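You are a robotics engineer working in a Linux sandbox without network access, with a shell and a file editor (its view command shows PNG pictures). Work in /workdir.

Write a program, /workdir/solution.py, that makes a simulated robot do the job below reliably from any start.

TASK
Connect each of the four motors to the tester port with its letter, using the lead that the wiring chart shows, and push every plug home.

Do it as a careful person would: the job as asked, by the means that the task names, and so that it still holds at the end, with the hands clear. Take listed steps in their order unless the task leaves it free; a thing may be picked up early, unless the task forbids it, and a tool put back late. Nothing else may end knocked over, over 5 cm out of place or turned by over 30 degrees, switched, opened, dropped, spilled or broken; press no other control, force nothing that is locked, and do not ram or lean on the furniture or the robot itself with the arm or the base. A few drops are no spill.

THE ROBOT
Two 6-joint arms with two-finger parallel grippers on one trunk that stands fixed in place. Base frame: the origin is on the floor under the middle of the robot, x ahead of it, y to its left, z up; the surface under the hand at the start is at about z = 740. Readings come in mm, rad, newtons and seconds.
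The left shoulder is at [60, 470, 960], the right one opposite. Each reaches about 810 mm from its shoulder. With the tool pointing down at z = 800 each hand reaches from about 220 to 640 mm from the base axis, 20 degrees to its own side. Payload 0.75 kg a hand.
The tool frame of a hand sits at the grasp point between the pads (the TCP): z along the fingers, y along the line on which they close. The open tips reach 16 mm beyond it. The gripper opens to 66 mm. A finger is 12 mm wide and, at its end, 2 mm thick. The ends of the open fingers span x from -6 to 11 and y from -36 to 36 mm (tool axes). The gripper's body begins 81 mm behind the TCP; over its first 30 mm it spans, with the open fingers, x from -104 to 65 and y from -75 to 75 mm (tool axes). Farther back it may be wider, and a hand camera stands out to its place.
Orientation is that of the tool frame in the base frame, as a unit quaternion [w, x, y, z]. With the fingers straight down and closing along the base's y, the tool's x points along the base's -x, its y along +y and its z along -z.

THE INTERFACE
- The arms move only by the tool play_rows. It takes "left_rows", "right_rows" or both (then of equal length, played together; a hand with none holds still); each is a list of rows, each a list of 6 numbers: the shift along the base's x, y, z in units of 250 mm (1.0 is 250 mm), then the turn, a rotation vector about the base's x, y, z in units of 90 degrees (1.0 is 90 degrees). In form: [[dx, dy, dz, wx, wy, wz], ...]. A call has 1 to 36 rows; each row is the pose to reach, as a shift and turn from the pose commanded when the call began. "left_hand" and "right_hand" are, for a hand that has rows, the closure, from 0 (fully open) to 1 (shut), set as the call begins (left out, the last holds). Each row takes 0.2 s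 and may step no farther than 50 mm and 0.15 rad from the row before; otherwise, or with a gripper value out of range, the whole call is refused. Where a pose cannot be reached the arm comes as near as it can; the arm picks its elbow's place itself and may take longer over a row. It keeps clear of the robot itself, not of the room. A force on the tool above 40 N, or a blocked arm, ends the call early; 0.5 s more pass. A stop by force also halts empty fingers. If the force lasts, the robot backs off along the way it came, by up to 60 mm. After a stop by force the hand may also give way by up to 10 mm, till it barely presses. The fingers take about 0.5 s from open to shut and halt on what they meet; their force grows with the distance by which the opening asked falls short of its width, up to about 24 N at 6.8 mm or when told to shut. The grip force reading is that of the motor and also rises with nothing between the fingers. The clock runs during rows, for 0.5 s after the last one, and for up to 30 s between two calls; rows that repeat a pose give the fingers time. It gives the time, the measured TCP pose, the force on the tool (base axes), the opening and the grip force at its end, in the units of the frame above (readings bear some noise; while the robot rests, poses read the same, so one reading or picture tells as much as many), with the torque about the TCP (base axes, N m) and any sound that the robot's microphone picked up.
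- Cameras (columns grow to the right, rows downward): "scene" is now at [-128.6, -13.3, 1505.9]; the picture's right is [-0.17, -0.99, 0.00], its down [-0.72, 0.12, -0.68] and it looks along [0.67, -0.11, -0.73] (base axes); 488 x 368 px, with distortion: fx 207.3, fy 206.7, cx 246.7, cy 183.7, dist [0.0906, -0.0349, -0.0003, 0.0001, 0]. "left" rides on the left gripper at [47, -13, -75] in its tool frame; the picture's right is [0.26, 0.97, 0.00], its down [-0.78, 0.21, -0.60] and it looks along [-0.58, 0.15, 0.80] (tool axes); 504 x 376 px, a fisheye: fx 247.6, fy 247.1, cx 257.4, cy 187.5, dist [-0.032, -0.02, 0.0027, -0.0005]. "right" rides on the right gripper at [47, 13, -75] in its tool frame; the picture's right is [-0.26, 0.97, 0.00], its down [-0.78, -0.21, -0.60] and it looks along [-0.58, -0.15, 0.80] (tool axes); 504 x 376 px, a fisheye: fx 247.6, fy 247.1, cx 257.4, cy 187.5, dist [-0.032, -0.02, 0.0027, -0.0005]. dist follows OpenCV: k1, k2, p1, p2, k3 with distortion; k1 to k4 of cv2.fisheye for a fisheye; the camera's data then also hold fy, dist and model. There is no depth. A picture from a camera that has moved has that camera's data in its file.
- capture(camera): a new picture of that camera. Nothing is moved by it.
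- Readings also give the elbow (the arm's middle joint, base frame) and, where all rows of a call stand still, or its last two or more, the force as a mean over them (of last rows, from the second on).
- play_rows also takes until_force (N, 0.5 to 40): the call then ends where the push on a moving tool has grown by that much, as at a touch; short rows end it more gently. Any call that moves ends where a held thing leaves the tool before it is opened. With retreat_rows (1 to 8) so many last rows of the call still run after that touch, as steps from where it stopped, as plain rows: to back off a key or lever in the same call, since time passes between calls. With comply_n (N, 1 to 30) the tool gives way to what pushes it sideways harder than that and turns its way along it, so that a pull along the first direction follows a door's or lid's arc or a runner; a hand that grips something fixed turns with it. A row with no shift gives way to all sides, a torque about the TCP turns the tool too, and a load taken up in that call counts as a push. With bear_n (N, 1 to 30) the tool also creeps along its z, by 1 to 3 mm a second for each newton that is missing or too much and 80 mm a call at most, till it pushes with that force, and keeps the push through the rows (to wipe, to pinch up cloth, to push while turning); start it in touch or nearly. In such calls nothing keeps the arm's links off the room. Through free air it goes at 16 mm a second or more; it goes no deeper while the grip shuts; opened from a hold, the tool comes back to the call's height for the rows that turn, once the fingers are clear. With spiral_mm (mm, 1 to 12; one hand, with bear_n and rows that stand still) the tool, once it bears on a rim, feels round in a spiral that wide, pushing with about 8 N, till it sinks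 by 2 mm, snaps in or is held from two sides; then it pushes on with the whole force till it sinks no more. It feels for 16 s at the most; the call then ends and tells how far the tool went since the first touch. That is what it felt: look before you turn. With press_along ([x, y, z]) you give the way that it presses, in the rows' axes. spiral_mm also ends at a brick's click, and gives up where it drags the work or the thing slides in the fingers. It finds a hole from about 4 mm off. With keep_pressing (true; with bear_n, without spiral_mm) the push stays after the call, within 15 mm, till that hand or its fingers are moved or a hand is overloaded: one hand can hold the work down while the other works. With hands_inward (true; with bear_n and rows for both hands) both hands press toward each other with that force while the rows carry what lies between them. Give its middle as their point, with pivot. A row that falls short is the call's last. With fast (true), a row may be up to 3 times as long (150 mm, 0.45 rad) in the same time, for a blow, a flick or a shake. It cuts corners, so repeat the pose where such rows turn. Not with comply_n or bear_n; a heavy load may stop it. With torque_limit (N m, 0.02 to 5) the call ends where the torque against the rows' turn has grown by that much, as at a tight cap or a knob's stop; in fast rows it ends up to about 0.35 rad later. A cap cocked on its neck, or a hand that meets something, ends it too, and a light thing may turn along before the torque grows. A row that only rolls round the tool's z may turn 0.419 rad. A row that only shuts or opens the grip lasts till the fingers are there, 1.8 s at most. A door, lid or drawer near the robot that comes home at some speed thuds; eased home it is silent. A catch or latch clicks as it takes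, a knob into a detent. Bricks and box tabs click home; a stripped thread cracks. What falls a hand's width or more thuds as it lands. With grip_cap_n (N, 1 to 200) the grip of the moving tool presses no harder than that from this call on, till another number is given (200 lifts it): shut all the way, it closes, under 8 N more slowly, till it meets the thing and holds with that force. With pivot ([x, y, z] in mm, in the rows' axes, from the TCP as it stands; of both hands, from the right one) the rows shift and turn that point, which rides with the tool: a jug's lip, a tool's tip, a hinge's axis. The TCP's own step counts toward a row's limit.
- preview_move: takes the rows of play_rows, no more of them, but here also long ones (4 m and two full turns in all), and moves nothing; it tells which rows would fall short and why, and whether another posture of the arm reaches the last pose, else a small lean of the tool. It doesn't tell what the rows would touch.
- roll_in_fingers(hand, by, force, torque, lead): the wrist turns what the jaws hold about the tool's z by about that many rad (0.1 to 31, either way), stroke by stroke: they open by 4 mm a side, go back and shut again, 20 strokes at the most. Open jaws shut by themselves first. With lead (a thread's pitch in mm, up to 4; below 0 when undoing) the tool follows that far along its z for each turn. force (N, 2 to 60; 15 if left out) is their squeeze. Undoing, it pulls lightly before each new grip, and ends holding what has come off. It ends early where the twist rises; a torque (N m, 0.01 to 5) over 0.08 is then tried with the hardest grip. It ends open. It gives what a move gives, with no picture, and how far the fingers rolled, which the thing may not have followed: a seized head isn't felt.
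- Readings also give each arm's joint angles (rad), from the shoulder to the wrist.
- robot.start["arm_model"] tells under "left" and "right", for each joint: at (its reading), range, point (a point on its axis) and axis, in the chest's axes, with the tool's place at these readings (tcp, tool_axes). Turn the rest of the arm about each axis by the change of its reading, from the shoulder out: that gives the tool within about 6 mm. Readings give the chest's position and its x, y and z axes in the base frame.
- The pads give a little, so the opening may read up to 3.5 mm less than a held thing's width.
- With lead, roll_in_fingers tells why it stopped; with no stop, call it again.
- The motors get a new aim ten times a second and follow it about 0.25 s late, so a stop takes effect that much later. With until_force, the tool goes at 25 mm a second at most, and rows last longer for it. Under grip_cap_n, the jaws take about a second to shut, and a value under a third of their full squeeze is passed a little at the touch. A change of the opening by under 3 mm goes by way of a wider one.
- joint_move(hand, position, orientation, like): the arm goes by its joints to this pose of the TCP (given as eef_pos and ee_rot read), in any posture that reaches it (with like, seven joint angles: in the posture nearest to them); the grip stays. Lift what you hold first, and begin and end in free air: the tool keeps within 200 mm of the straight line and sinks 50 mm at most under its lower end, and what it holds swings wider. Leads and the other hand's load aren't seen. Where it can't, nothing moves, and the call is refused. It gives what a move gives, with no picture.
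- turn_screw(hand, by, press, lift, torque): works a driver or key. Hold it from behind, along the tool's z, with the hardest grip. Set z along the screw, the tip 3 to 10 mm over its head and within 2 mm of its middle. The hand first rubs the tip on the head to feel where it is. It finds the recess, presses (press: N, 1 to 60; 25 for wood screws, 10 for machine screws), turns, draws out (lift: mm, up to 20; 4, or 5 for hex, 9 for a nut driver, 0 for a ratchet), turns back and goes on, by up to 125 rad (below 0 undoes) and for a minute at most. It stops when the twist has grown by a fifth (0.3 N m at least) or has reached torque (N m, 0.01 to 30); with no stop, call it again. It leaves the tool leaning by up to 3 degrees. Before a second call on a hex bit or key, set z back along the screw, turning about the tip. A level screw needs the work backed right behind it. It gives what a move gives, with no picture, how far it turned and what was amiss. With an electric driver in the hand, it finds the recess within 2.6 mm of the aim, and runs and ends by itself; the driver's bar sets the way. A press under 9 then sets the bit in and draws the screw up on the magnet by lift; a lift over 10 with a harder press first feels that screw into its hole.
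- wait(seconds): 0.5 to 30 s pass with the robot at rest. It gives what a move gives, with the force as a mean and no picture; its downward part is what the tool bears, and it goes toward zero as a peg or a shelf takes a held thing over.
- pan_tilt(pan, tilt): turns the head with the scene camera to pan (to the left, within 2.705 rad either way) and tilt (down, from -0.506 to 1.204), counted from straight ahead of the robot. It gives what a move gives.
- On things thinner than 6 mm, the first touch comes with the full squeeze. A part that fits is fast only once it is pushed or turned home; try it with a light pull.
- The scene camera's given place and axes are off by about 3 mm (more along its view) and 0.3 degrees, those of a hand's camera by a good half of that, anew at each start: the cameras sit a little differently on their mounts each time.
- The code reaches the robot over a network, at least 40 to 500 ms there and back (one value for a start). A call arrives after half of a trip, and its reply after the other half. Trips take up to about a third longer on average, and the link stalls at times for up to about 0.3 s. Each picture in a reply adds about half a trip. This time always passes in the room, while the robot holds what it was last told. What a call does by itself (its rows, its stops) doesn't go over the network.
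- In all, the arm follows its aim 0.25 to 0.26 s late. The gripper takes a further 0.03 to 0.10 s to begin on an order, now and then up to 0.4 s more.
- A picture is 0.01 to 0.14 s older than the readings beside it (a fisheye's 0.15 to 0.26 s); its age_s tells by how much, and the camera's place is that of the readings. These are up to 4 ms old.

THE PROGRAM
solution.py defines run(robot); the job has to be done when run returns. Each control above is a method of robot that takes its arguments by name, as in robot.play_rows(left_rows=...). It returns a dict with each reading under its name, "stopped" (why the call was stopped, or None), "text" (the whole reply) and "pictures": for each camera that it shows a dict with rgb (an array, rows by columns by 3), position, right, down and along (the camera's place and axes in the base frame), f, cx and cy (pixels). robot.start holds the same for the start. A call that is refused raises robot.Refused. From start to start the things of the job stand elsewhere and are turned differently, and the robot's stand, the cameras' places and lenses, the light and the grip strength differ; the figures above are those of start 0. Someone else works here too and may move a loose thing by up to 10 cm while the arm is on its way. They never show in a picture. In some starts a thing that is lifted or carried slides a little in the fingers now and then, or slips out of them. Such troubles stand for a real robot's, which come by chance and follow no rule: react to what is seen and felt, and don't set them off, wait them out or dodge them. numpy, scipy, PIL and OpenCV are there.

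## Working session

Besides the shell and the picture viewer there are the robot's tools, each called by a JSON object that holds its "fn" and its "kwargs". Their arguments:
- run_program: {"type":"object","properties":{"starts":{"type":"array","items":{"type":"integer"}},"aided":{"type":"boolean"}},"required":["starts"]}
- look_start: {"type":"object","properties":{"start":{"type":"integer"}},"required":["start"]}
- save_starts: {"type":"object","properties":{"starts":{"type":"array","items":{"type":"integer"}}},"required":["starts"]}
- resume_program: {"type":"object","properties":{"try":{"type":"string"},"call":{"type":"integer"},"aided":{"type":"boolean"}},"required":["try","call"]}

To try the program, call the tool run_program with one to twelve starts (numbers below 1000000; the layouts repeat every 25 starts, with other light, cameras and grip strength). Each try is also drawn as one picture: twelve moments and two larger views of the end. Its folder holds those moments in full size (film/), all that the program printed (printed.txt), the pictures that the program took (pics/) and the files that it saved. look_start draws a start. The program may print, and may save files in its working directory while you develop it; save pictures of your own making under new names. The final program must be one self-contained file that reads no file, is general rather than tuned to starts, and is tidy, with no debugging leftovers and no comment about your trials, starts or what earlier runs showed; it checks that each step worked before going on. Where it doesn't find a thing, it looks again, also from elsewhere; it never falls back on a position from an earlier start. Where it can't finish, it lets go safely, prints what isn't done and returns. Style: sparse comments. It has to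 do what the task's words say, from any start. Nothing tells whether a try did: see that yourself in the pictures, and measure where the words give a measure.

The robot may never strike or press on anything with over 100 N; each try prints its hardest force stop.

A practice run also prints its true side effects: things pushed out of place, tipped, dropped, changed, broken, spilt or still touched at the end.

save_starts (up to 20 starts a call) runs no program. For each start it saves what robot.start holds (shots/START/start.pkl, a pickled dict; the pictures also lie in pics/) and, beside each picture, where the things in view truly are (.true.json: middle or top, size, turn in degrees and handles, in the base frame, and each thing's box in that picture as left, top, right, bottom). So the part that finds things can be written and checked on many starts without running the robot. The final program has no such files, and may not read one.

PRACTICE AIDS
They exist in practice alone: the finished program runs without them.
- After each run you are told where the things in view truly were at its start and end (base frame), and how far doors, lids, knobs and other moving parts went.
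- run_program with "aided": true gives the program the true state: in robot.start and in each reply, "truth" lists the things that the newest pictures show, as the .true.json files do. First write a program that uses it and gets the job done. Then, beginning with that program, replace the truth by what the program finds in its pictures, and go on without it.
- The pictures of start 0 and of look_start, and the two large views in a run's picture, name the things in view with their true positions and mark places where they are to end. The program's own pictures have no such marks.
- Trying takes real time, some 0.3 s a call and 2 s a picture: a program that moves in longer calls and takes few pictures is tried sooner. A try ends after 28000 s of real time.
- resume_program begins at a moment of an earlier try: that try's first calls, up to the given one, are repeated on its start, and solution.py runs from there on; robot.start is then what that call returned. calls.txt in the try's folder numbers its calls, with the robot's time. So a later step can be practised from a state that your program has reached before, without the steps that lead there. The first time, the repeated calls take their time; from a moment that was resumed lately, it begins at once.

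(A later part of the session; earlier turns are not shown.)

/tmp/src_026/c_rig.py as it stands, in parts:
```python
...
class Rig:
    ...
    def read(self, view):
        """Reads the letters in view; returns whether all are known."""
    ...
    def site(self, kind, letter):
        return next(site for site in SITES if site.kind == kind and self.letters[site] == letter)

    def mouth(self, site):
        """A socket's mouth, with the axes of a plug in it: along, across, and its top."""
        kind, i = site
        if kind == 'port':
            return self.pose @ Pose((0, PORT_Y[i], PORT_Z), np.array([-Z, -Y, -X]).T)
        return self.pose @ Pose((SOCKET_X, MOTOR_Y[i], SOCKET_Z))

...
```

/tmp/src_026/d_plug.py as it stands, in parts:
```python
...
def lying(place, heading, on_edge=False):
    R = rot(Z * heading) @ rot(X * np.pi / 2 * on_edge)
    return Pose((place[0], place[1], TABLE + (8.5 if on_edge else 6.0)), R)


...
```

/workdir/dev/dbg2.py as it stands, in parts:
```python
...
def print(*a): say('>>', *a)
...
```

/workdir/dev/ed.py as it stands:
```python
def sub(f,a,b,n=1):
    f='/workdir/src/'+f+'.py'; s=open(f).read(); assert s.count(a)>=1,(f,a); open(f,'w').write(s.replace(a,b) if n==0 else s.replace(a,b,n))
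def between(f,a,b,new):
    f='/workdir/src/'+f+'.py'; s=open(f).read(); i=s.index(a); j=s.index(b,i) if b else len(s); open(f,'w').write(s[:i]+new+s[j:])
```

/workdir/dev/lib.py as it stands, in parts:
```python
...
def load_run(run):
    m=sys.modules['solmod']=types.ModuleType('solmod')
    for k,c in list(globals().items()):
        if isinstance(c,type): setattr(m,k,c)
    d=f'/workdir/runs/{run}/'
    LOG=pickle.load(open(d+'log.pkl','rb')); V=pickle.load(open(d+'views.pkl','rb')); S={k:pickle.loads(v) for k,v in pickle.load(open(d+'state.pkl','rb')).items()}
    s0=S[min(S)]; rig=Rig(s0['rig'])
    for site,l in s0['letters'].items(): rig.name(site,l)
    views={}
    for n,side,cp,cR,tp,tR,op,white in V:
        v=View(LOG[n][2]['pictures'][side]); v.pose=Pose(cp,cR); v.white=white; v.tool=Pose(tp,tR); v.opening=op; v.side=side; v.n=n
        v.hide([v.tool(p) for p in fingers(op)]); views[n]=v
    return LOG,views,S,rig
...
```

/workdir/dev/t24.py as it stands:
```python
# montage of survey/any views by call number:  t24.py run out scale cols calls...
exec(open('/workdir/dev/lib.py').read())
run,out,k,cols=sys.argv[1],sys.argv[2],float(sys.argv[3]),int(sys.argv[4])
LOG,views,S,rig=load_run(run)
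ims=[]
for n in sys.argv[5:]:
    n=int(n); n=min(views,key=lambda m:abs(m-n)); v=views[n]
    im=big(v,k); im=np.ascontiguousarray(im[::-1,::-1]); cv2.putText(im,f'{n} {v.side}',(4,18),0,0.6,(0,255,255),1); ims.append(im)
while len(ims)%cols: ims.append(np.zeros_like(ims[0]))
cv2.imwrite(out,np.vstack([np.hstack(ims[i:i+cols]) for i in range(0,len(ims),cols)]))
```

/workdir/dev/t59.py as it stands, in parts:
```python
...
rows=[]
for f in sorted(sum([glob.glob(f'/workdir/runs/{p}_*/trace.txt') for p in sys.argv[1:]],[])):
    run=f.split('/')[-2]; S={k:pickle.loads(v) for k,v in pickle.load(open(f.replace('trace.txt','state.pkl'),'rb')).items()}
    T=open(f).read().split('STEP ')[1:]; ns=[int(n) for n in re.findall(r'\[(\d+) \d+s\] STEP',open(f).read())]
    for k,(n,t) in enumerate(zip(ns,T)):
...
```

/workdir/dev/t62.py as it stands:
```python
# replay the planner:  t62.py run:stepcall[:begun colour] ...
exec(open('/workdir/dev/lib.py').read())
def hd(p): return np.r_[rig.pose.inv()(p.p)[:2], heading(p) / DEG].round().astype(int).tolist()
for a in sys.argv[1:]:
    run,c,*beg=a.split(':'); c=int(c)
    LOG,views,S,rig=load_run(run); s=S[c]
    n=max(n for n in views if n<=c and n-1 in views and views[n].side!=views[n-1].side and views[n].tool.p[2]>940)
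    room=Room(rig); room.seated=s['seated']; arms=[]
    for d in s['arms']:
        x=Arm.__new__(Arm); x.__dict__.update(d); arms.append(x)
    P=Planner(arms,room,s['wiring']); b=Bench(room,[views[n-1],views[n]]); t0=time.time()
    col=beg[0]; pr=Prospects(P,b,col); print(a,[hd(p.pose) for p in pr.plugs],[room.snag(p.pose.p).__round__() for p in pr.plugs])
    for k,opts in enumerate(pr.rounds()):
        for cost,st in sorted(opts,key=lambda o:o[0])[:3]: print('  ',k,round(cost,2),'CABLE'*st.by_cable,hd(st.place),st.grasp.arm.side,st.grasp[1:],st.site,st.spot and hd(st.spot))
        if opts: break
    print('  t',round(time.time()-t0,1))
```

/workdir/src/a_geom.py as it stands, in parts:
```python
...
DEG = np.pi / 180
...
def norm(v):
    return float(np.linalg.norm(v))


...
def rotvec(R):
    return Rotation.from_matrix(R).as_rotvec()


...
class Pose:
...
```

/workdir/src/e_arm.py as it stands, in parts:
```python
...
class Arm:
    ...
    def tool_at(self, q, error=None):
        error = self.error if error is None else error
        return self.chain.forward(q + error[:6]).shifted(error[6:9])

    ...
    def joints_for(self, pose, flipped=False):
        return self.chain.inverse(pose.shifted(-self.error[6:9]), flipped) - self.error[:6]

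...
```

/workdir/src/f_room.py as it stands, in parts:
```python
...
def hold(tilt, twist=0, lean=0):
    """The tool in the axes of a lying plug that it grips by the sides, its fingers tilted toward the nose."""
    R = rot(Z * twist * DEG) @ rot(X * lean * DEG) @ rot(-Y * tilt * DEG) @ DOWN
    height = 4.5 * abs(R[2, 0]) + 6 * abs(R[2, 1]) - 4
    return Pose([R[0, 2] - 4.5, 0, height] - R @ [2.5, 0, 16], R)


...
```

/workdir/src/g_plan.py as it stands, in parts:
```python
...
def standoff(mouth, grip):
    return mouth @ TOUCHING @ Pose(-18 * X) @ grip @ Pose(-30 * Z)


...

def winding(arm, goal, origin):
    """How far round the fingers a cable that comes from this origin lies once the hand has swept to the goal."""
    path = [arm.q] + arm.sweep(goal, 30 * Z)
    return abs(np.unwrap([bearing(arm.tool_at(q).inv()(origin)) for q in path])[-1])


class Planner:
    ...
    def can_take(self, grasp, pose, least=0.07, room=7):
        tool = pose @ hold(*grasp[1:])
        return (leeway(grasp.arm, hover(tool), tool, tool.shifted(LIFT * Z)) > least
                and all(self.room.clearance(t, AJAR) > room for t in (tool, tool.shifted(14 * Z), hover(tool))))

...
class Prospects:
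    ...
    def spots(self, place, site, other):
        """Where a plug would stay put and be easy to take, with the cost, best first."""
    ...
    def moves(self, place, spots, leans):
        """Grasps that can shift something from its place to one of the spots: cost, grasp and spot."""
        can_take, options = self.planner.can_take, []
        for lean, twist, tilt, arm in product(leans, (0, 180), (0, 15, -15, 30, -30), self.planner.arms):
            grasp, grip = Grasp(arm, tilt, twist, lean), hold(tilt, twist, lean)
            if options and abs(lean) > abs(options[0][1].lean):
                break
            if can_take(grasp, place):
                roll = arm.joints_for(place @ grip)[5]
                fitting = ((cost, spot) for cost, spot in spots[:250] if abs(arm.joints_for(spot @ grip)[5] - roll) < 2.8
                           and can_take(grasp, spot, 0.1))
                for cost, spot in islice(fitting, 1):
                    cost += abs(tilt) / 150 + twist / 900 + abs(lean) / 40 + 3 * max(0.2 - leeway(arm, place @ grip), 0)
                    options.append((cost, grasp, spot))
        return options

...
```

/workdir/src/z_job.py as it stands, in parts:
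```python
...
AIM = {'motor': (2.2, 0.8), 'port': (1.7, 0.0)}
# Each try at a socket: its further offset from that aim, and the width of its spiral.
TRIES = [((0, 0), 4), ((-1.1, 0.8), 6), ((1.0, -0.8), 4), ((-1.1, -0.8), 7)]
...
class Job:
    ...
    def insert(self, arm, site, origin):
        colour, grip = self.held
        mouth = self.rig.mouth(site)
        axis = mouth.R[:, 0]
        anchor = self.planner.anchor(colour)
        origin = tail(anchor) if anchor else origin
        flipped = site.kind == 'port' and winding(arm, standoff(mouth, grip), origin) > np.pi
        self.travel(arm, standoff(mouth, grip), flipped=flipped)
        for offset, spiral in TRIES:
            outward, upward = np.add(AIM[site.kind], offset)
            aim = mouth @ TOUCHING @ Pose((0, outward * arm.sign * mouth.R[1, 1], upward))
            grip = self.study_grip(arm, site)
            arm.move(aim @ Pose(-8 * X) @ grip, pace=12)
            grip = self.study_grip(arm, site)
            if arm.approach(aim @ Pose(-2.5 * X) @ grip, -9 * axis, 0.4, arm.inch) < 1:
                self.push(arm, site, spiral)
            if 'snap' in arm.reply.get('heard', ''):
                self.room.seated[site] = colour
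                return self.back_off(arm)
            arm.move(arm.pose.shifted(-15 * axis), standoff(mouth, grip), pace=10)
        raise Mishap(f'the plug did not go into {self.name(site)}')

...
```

View /tmp/m.png

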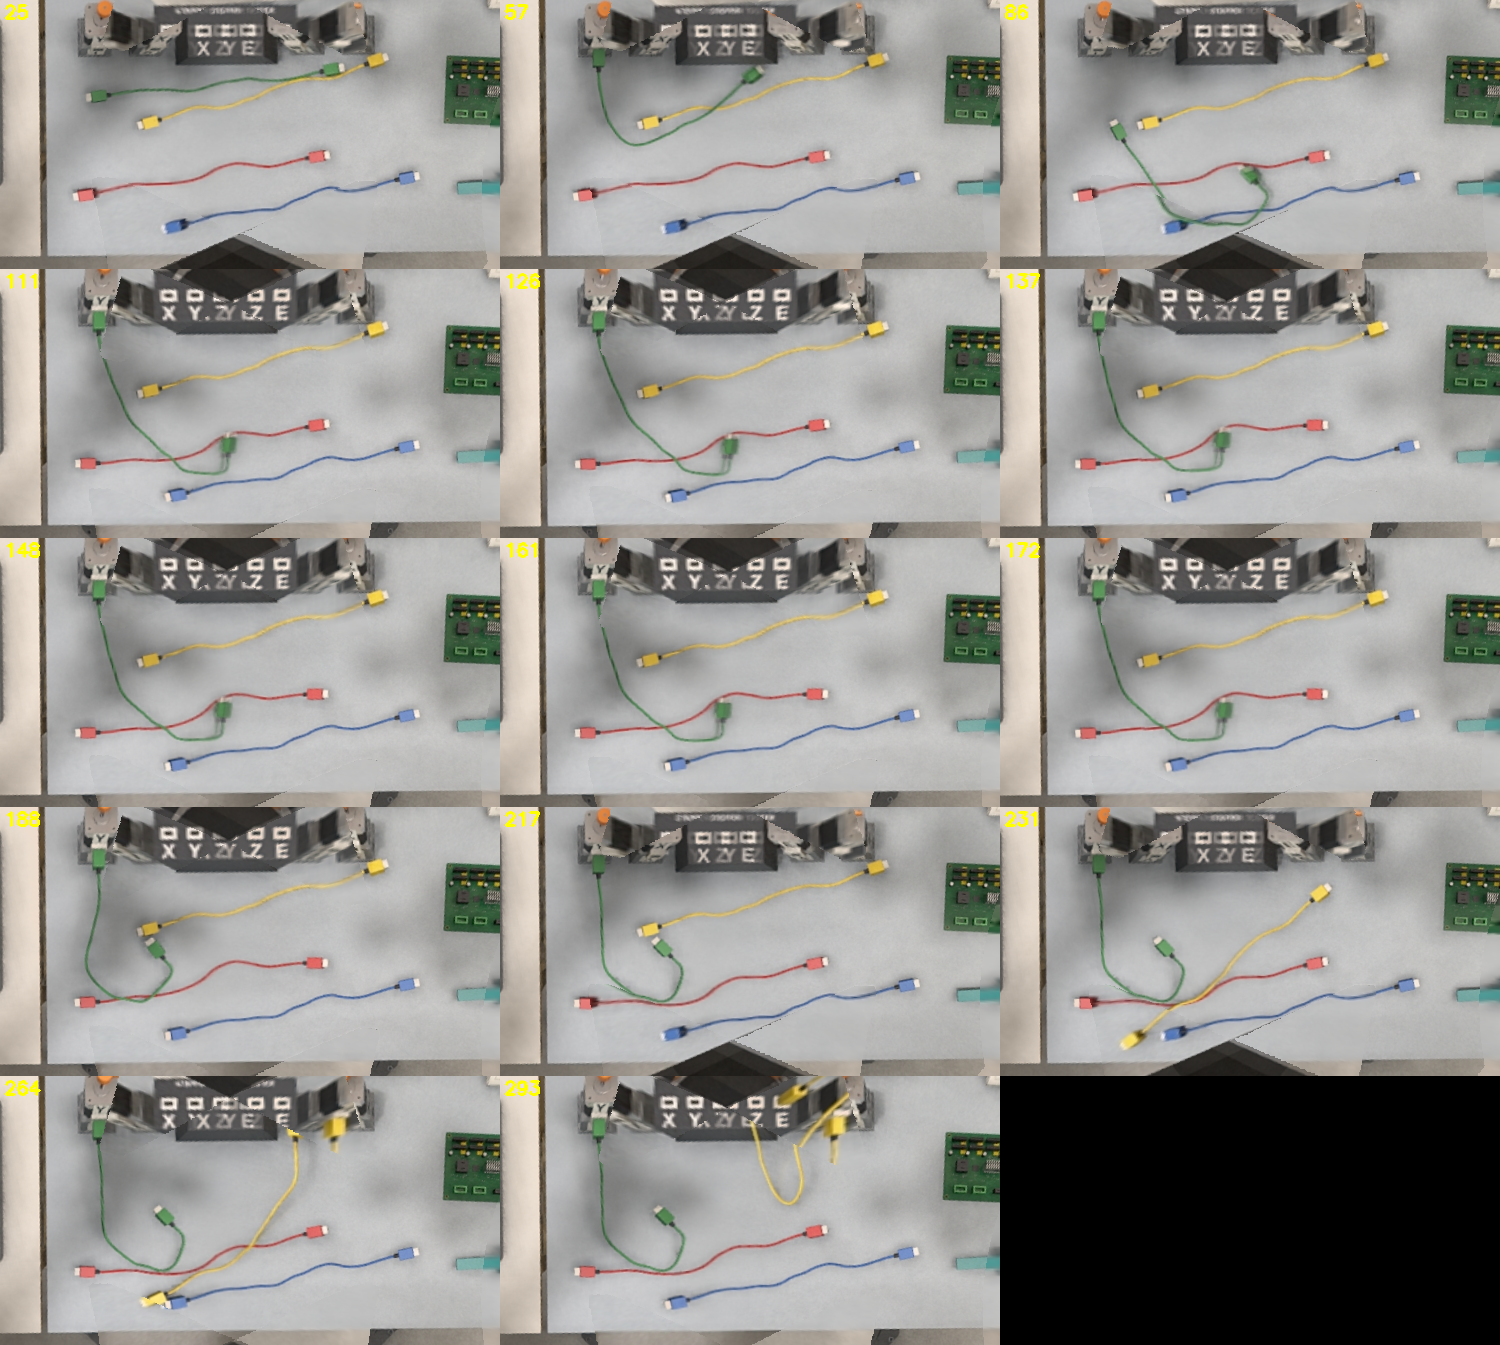

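```bash
cd /workdir; awk -F'[][ ]' '$2>=58 && $2<=75' runs/056_start8/trace.txt | cut -c1-200; python3 - <<'EOF'
exec(open('/workdir/dev/lib.py').read())
LOG,views,S,rig=load_run('056_start8')
for n in range(59,74):
    name,kw,r=LOG[n]
    if 'left_eef_pos' in r: print(n,name,len(kw.get('left_rows',[])),np.round(r['left_eef_pos']),np.delete(r['left_joint angles'],2),r['left_opening'],np.round(r['left_contact_force']))
EOF
```

```text
[58 111s] STEP green  [481, -8, 746, -56] left (-30, 180, -24) None [291, 67, 746, -109]
[61 122s]   fix left 6 [-0.9 -0.5 -0.  -0.   0.   0.1]
[61 122s]   tips False [-0.8  0.4 -0. ]
[61 122s]   fit 88 [ 0.3 -0.1 -0.2 -0.2  0.1 -0.9] at [482.   -7.3 745.8] []
[61 122s]   crowding 0
[65 128s]   approach [2.8, 0.5] [-0.3  0.5  0.3] F [-5.6  7.2  6.4]
[66 130s]   stay {'opening': 0} opening 17.6 moved [ 0.9 -0.8  0.4]
[69 143s]   ! play_rows ['heard: pop']
[72 152s]   stay {'opening': 26} opening 26.2 moved [ 0.3 -0.7 -1.8]
59 play_rows 26 [458.  49. 838.] [ 0.95  0.68  1.42 -0.66  0.7  -2.42] 25.9 [-4.  5.  2.]
60 play_rows 4 [467.  14. 801.] [ 0.96  0.81  1.34 -0.73  0.57 -2.66] 25.9 [-4.  6.  3.]
62 play_rows 3 [480.  11. 773.] [ 0.95  0.91  1.25 -0.76  0.59 -2.59] 25.9 [-4.  7.  2.]
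63 play_rows 4 [481.   8. 761.] [ 0.95  0.94  1.23 -0.79  0.57 -2.56] 25.9 [-3.  3.  2.]
64 play_rows 1 [478.  12. 768.] [ 0.95  0.92  1.25 -0.75  0.59 -2.59] 25.9 [ 5. -7. -4.]
65 play_rows 4 [480.  11. 759.] [ 0.95  0.94  1.24 -0.76  0.58 -2.58] 25.9 [-6.  7.  6.]
66 play_rows 3 [480.  10. 759.] [ 0.95  0.94  1.23 -0.78  0.58 -2.57] 17.6 [-5.  6.  6.]
67 play_rows 4 [480.  10. 802.] [ 0.95  0.85  1.24 -0.69  0.64 -2.67] 16.3 [ 5. -8. -4.]
68 play_rows 26 [392.  44. 831.] [ 0.84  0.55  1.68  0.45  0.47 -1.25] 16.3 [ 5. -5. -3.]
69 play_rows 26 [310.  77. 813.] [0.88 0.41 2.11 1.6  0.3  0.17] 16.3 [ 4. -4. -4.]
70 play_rows 4 [298.  82. 806.] [0.91 0.41 2.15 1.75 0.26 0.41] 16.3 [ 4. -3. -4.]
71 play_rows 6 [300.  79. 766.] [ 0.91  0.54  2.14  2.2   0.33 -0.05] 16.2 [-4.  6.  9.]
72 play_rows 3 [301.  78. 764.] [ 0.91  0.54  2.14  2.21  0.33 -0.06] 26.2 [-1.  2.  2.]
73 play_rows 4 [299.  80. 808.] [0.91 0.41 2.15 1.79 0.27 0.37] 26.2 [ 3. -5. -4.]
```

```bash
cd /workdir; awk -F'[][ ]' '$2>=53 && $2<=141' runs/056_start9/trace.txt | grep -v "fix " | cut -c1-170; awk -F'[][ ]' '$2>=189 && $2<=208' runs/056_start8/trace.txt | cut -c1-170; python3 dev/t24.py 056_start9 /tmp/v.png 1.4 2 57 68 78 116;  python3 dev/t24.py 056_start8 /tmp/v2.png 1.4 2 192 207
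```

```text
[53 104s]   over red [431. -72. 743.] set()
[53 104s]   bench red [(0.97, [315, 202, 746, 105]), (0.91, [481, -144, 746, -56])] []
[54 104s] STEP red  [315, 202, 746, 105] left (35, 0, 0) motor X [294, 247, 791, 116]
[57 115s]   tips False [-0.6  0.2 -0.7]
[57 115s]   fit 78 [ 1.8  0.3 -1.3 -0.1  0.4  0.2] at [313.9 204.4 744.7] []
[57 115s]   crowding 0
[61 121s]   approach [1.8, 1.1] [-0.8  0.7 -0.1] F [-3.9  4.3  4.4]
[62 122s]   stay {'opening': 0} opening 15.9 moved [ 1.5 -0.1  0.1]
[66 131s]   fit 66 [-2.2  1.4  1.9 -0.  -0.5  1.2] at [452.8  17.8 803.3] []
[68 132s]   fit 65 [-0.  -0.   0.  -0.6 -0.8 -0.1] at [482.7  16.7 779.5] []
[74 138s]   approach [2.1, 1.6, 0.4] [-1.5 -0.1  0.4] F [-5.5  6.5  2. ]
[75 143s]   ! play_rows ['the left tool went since the first touch: [5.9, -1.8, -7.1]', 'stopped in row 3 (left hand): it sank and bears again, or is held from two sides;
[75 143s]   stay {'bear_n': 15, 'spiral_mm': 4} opening 15.9 moved [ 6.1 -5.7 -9.7]
[78 146s]   fit 61 [-0.2 -0.3  0.2  1.5  2.2  0.3] at [461.2  19.2 799.6] []
[80 147s]   fit 66 [-0.  -0.4  0.4 -0.7 -0.1 -0.9] at [484.5  15.  784.2] []
[96 161s]   approach [3.8, 1.0, 1.3, 1.1, 0.9, 0.8, 0.8, 0.7] [-1.1 -0.5  0.5] F [-8.9  8.6  3.9]
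[97 166s]   ! play_rows ['the left tool went since the first touch: [6.1, -2.0, -6.2]', 'stopped in row 3 (left hand): it sank and bears again, or is held from two sides;
[97 166s]   stay {'bear_n': 15, 'spiral_mm': 6} opening 15.9 moved [ 6.1 -4.3 -8.7]
[100 169s]   fit 63 [-0.2 -0.1  0.   0.9  0.6  0.7] at [458.7  19.8 796.9] []
[102 170s]   fit 64 [-0.1 -0.2  0.3 -1.2 -0.4 -0.9] at [482.9  18.4 779.8] []
[110 177s]   approach [1.1, 0.8, 0.5, 0.1] [-0.2 -0.1  0. ] F [-6.5  7.6  2.2]
[111 182s]   ! play_rows ['the left tool went since the first touch: [6.1, -0.9, -6.6]', 'stopped in row 3 (left hand): it sank and bears again, or is held from two sides
[111 182s]   stay {'bear_n': 15, 'spiral_mm': 4} opening 15.9 moved [ 6.2 -5.8 -9.4]
[114 186s]   fit 65 [ 0.3 -0.1 -0.2  0.8 -0.1  0.3] at [458.3  17.1 800.1] []
[116 187s]   fit 66 [-0.3 -0.1  0.2 -1.  -0.4 -0.1] at [482.1  17.6 778.8] []
[124 194s]   approach [2.0, 1.8, 1.6, 0.3] [-0.2  0.  -0.3] F [-6.2  7.3  2.6]
[125 211s]   ! play_rows ['the left tool went since the first touch: [8.1, 1.2, -0.5]', 'heard: snap', 'stopped in row 3 (left hand): it sank and bears again, or is held 
[125 211s]   stay {'bear_n': 15, 'spiral_mm': 7} opening 15.9 moved [ 9.  -0.3 -0.1]
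[126 213s]   stay {'opening': 26} opening 25.9 moved [0.  0.1 0. ]
[129 215s]   out red [499.  17. 778.] 1.8 []
[131 218s]   approach [0.8] [-0.1 -0.6  1.1] F [-3.6  6.   2. ]
[132 219s]   stay {'opening': 0} opening 16.2 moved [ 0.1 -0.5 -0.2]
[133 236s]   ! play_rows ['the left tool went since the first touch: [2.1, 1.1, 1.6]']
[133 236s]   stay {'bear_n': 15, 'spiral_mm': 2} opening 15.9 moved [2.5 1.8 2.2]
[135 239s]   stay {'opening': 26} opening 25.9 moved [ 0.6 -0.3  0.1]
[137 240s]   out red [499.  17. 778.] -0.6 []
[141 247s]   bench red [(0.91, [476, -106, 746, 4])] []
[189 393s] STEP green  [375, 155, 746, 41] left (36, 0, 0) port Y None
[192 404s]   fix left 2 [-0.8 -0.8 -0.8  0.   0.  -0.3]
[192 404s]   fit 46 [-8.8 -1.4  5.7 -1.9 -0.1 -0.3] at [372.8 152.3 751.7] []
[192 404s]   crowding 12
[198 412s]   approach [2.2, 3.9, 1.2] [-1.   0.7 -0.6] F [-2.4  3.2  1.7]
[199 414s]   stay {'opening': 0} opening 19.3 moved [ 1.1 -2.7 -0.2]
[200 415s]   stay {'opening': 26} opening 26.4 moved [ 0.3 -0.7 -0.7]
[202 418s]   approach [0.9] [-0.6  0.7  0.1] F [-2.8  4.2  2.8]
[203 419s]   stay {'opening': 0} opening 14.1 moved [ 1.1 -0.8  1.7]
[207 431s]   fix left 3 [ 2.2  1.7  2.2  0.2 -0.2  0.2]
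[207 431s]   fit 0 [12.3  1.9  5.5 11.7  6.2  3.8] at [508.9  57.  817.1] []
[207 431s] >> green lead: the plug does not sit in the fingers as it should
```

View /tmp/v.png

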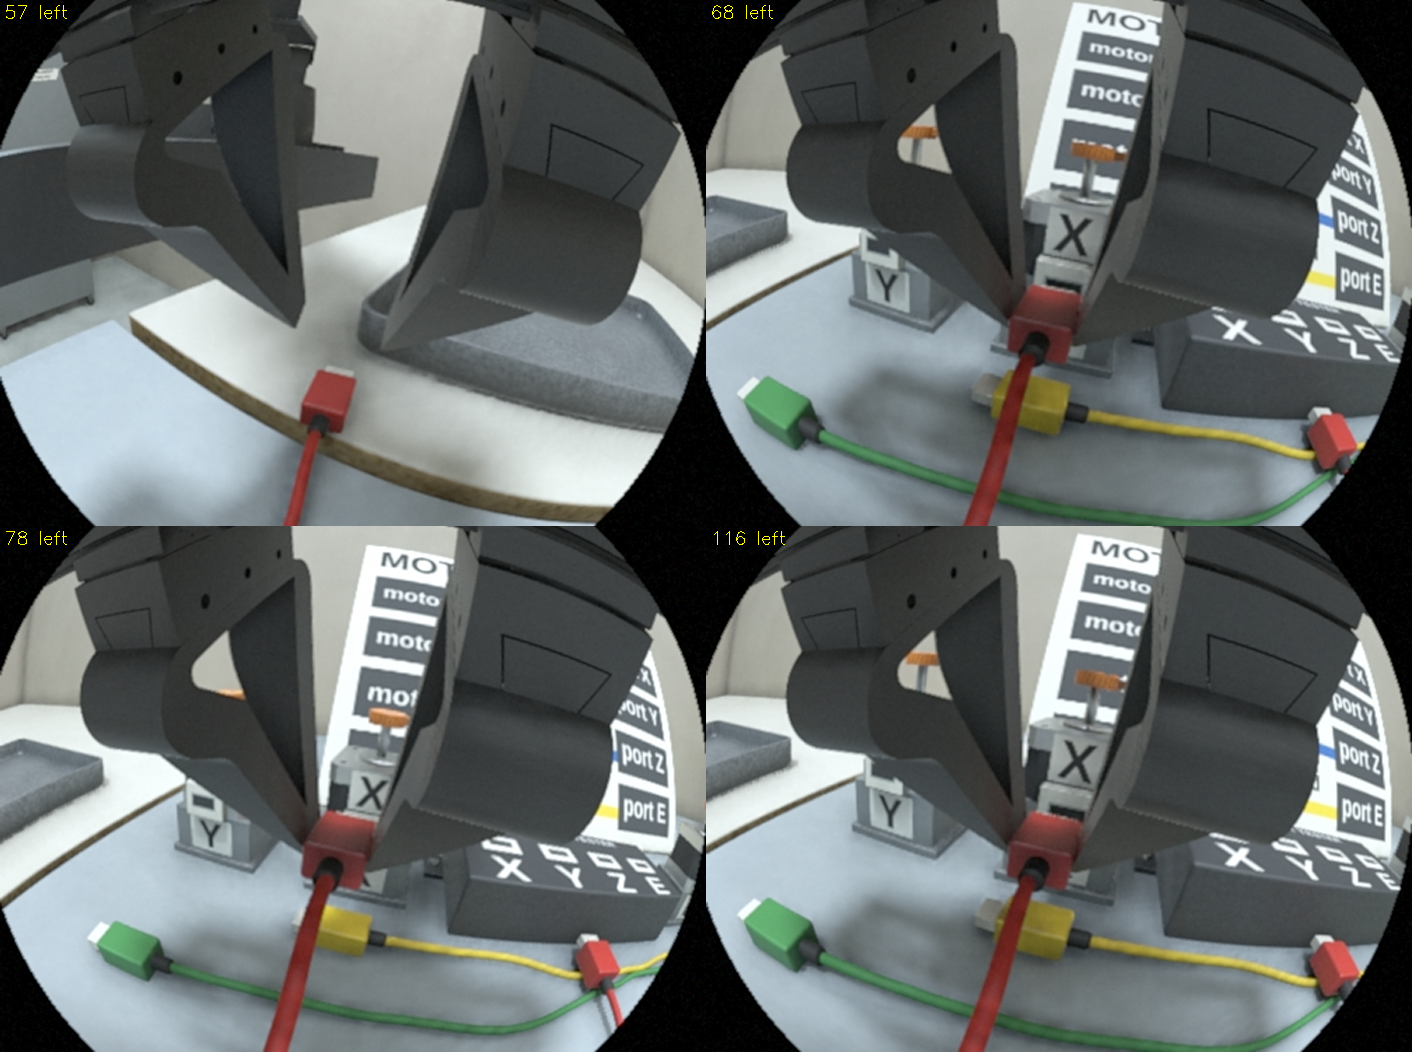

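View /tmp/v2.png

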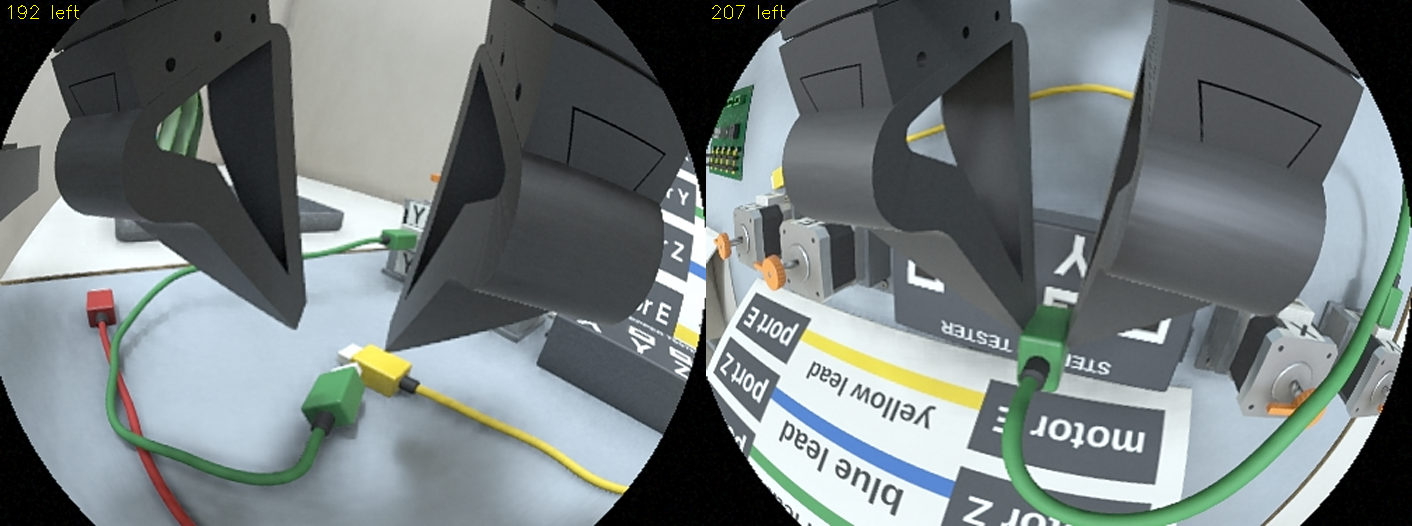

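```bash
cd /workdir; cat > /tmp/e.py <<'EOF'
exec(open('/workdir/dev/ed.py').read())
sub('g_plan','''def winding(arm''','''def turning(arm, start, goal):
    """How far the hand turns between two poses; a joint's limit may send it the long way round."""
    axes = [arm.tool_at(q).R for q in np.linspace(arm.joints_for(start), arm.joints_for(goal), 4)]
    return sum(norm(rotvec(a.T @ b)) for a, b in zip(axes, axes[1:]))


def winding(arm''')
sub('g_plan','''                roll = arm.joints_for(place @ grip)[5]
                fitting = ((cost, spot) for cost, spot in spots[:250] if abs(arm.joints_for(spot @ grip)[5] - roll) < 2.8
                           and can_take(grasp, spot, 0.1))''','''                fitting = ((cost, spot) for cost, spot in spots[:250]
                           if can_take(grasp, spot, 0.1) and turning(arm, place @ grip, spot @ grip) < 2.8)''')
between('z_job','# Each try at a socket','PROUD =','''# Each try at a socket: the gap before the push, a further offset from that aim, and the width of the spiral.
TRIES = [(2.5, (0, 0), 4), (3.5, (-1.1, 0.8), 6), (3.5, (1.0, -0.8), 4), (3, (-1.1, -0.8), 7)]
''')
sub('z_job','for offset, spiral in TRIES','for gap, offset, spiral in TRIES')
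sub('z_job','aim @ Pose(-2.5 * X) @ grip','aim @ Pose(-gap * X) @ grip')
sub('z_job','for gap, offset','for run_in, offset'); sub('z_job','Pose(-gap * X)','Pose(-run_in * X)')
EOF
python3 /tmp/e.py; python3 dev/t62.py 056_start8:58:green 056_start8:34:green; cat > dev/t64.py <<'EOF'
# turning of the hand in all past insertions at motors / moves
exec(open('/workdir/dev/lib.py').read())
import re
m_=sys.modules['solmod']=types.ModuleType('solmod')
for k,c in list(globals().items()):
    if isinstance(c,type): setattr(m_,k,c)
for f in sorted(sum([glob.glob(f'/workdir/runs/{p}_*/trace.txt') for p in sys.argv[1:]],[])):
    run=f.split('/')[-2]; S={k:pickle.loads(v) for k,v in pickle.load(open(f.replace('trace.txt','state.pkl'),'rb')).items()}
    for n,t in zip(map(int,re.findall(r'\[(\d+) \d+s\] STEP',open(f).read())),open(f).read().split('STEP ')[1:]):
        m=re.match(r'(\w+) (\w*) *\[(.*?)\] (\w+) \((.*?)\) (None|\w+ \w) (.*)',t); s=S[n]; p=eval(m[3]); g=hold(*eval(m[5]))
        arm=Arm.__new__(Arm); arm.__dict__.update(s['arms'][m[4]=='right']); rig=Rig(s['rig']); rig.letters=s['letters']
        if m[6]=='None': q=eval(m[7].split('\n')[0]); goal=lying(q,q[3]*DEG)@g
        elif m[6].startswith('motor'): goal=standoff(rig.mouth(rig.site(*m[6].split())),hold(eval(m[5])[0]))
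        else: continue
        a=turning(arm,lying(p,p[3]*DEG)@g,goal)
        if a>2.3 or 'pop' in t: print(run,n,m[1],m[4],m[5],m[6],p,round(a,1),'POP'*('pop' in t),len(s['seated']))
EOF
python3 dev/t64.py 036 042 043 047 056 | head -40
```

```text
056_start8:58:green [[-56, -46, -56]] [-99]
   1 2.33  [-56, -46, -56] left (30, 0, 24) None [-245, -30, -122]
   1 2.8  [-56, -46, -56] left (-30, 180, -24) None [-125, -30, -12]
  t 3.3
056_start8:34:green [[-87, 210, 94], [-47, -174, -79]] [-99, -99]
   0 1.13  [-87, 210, 94] left (14, 0, -9) Site(kind='motor', index=0) [-129, 354, 99]
   0 1.21  [-87, 210, 94] left (14, 8, -9) Site(kind='motor', index=0) [-129, 354, 99]
   0 1.21  [-87, 210, 94] left (14, -8, -9) Site(kind='motor', index=0) [-129, 354, 99]
  t 3.2
036_start11 178 yellow left -30, 0, 0 None (478, 166, 746, -176) 4.3  1
036_start11 490 red right 0, 0, 0 None (382, -71, 746, 180) 0.6 POP 6
036_start11 595 red left 0, 0, 0 None (369, 5, 746, 49) 2.7  6
036_start11 628 red left 15, 0, 0 None (379, -18, 746, -56) 1.6 POP 6
036_start11 865 yellow left 15, 0, 0 None (469, 94, 746, -56) 2.4 POP 5
036_start15 127 yellow right 28, -8, 9 motor E (378, -165, 746, -143) 3.8  2
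036_start15 156 yellow right 28, -8, 0 motor E (378, -169, 746, -146) 3.8  2
036_start15 220 yellow right 14, 0, -9 motor E (408, -197, 746, 176) 3.1  2
036_start15 330 yellow right -30, 0, 0 None (463, -202, 746, 150) 4.3  4
036_start16 256 yellow right 35, 8, -9 motor E (310, -151, 746, -120) 2.0 POP 3
036_start19 117 yellow right -30, 180, 0 None (349, 51, 746, 101) 2.4  2
036_start19 136 yellow right 35, 0, 0 motor E (230, -313, 746, 161) 3.2  2
036_start19 152 yellow right 35, 0, 0 motor E (251, -336, 746, 154) 3.2  2
036_start19 195 yellow right 35, 0, 0 motor E (288, -311, 746, 165) 3.3  2
036_start19 356 yellow right 35, 0, 0 motor E (350, -95, 746, 120) 2.4  4
036_start19 544 yellow right 28, -8, -9 motor E (341, 81, 746, 139) 2.4  6
036_start19 726 yellow right 0, 0, 0 None (311, -66, 746, -53) 2.9  7
043_start11 191 green left 14, 8, 0 motor Y (363, 74, 746, 127) 4.0  3
043_start11 212 green left 20, 8, 0 motor Y (361, 74, 746, 128) 4.0  3
043_start11 273 green left 41, 0, 0 motor Y (309, 126, 746, -101) 2.4 POP 3
043_start11 629 green left -15, 0, 0 None (309, 221, 746, 49) 3.7  6
043_start11 691 green left 20, 8, 0 motor Y (348, 307, 746, 165) 3.4  6
043_start11 814 green right 0, 0, 0 None (497, -251, 746, 90) 2.6  7
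043_start11 826 green right 15, 180, 0 None (498, -264, 746, 113) 2.4  7
043_start11 836 green right 0, 180, 0 None (496, -251, 746, 102) 2.8  7
043_start11 877 green right 0, 0, 0 None (502, -249, 746, 98) 2.4  7
043_start11 885 green right 15, 180, 0 None (502, -249, 746, 94) 2.7  7
043_start11 895 green right 0, 180, 0 None (502, -249, 746, 94) 2.9  7
043_start11 905 green right 0, 0, 0 None (502, -249, 746, 98) 2.3  7
043_start11 913 green right 0, 180, 0 None (500, -249, 746, 102) 2.8  7
043_start11 944 green right 0, 180, 0 None (506, -247, 746, 98) 2.9  7
043_start11 954 green right 0, 0, 0 None (504, -247, 746, 94) 2.4  7
043_start11 962 green right 0, 180, 0 None (506, -247, 746, 98) 2.9  7
043_start11 972 green right 0, 0, 0 None (504, -247, 746, 98) 2.3  7
043_start11 980 green right 0, 180, 0 None (504, -247, 746, 97) 2.9  7
043_start11 990 green right 0, 0, 0 None (504, -247, 746, 97) 2.4  7
043_start11 998 green right 0, 180, 0 None (504, -247, 746, 97) 2.9  7
043_start11 1008 green right 0, 0, 0 None (504, -247, 746, 97) 2.4  7
043_start11 1016 green right 15, 180, 9 None (504, -247, 746, 97) 2.6  7
056_start8 58 green left -30, 180, -24 None (481, -8, 746, -56) 5.5 POP 1
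```

```bash
cd /workdir && wc -l src/* && cat dev/mk.sh && ls runs | tail -20
```

```text
  104 src/a_geom.py
  145 src/b_view.py
  218 src/c_rig.py
  151 src/d_plug.py
  312 src/e_arm.py
  199 src/f_room.py
  272 src/g_plan.py
  363 src/z_job.py
 1764 total
#!/bin/bash
# usage: mk.sh [d] [exp file]   (d = with tracing)
cd /workdir; cat src/[a-z]_*.py > solution.py
if [ "$1" = d ]; then cat dev/dbg2.py $2 >> solution.py; fi
python3 -m py_compile solution.py && wc -l solution.py
047_start11
047_start13
047_start15
047_start6
048_start11
049_start13
050_start1
051_start11
052_start15
053_start13
054_start11
055_start15
056_start10
056_start14
056_start2
056_start3
056_start4
056_start5
056_start8
056_start9
```

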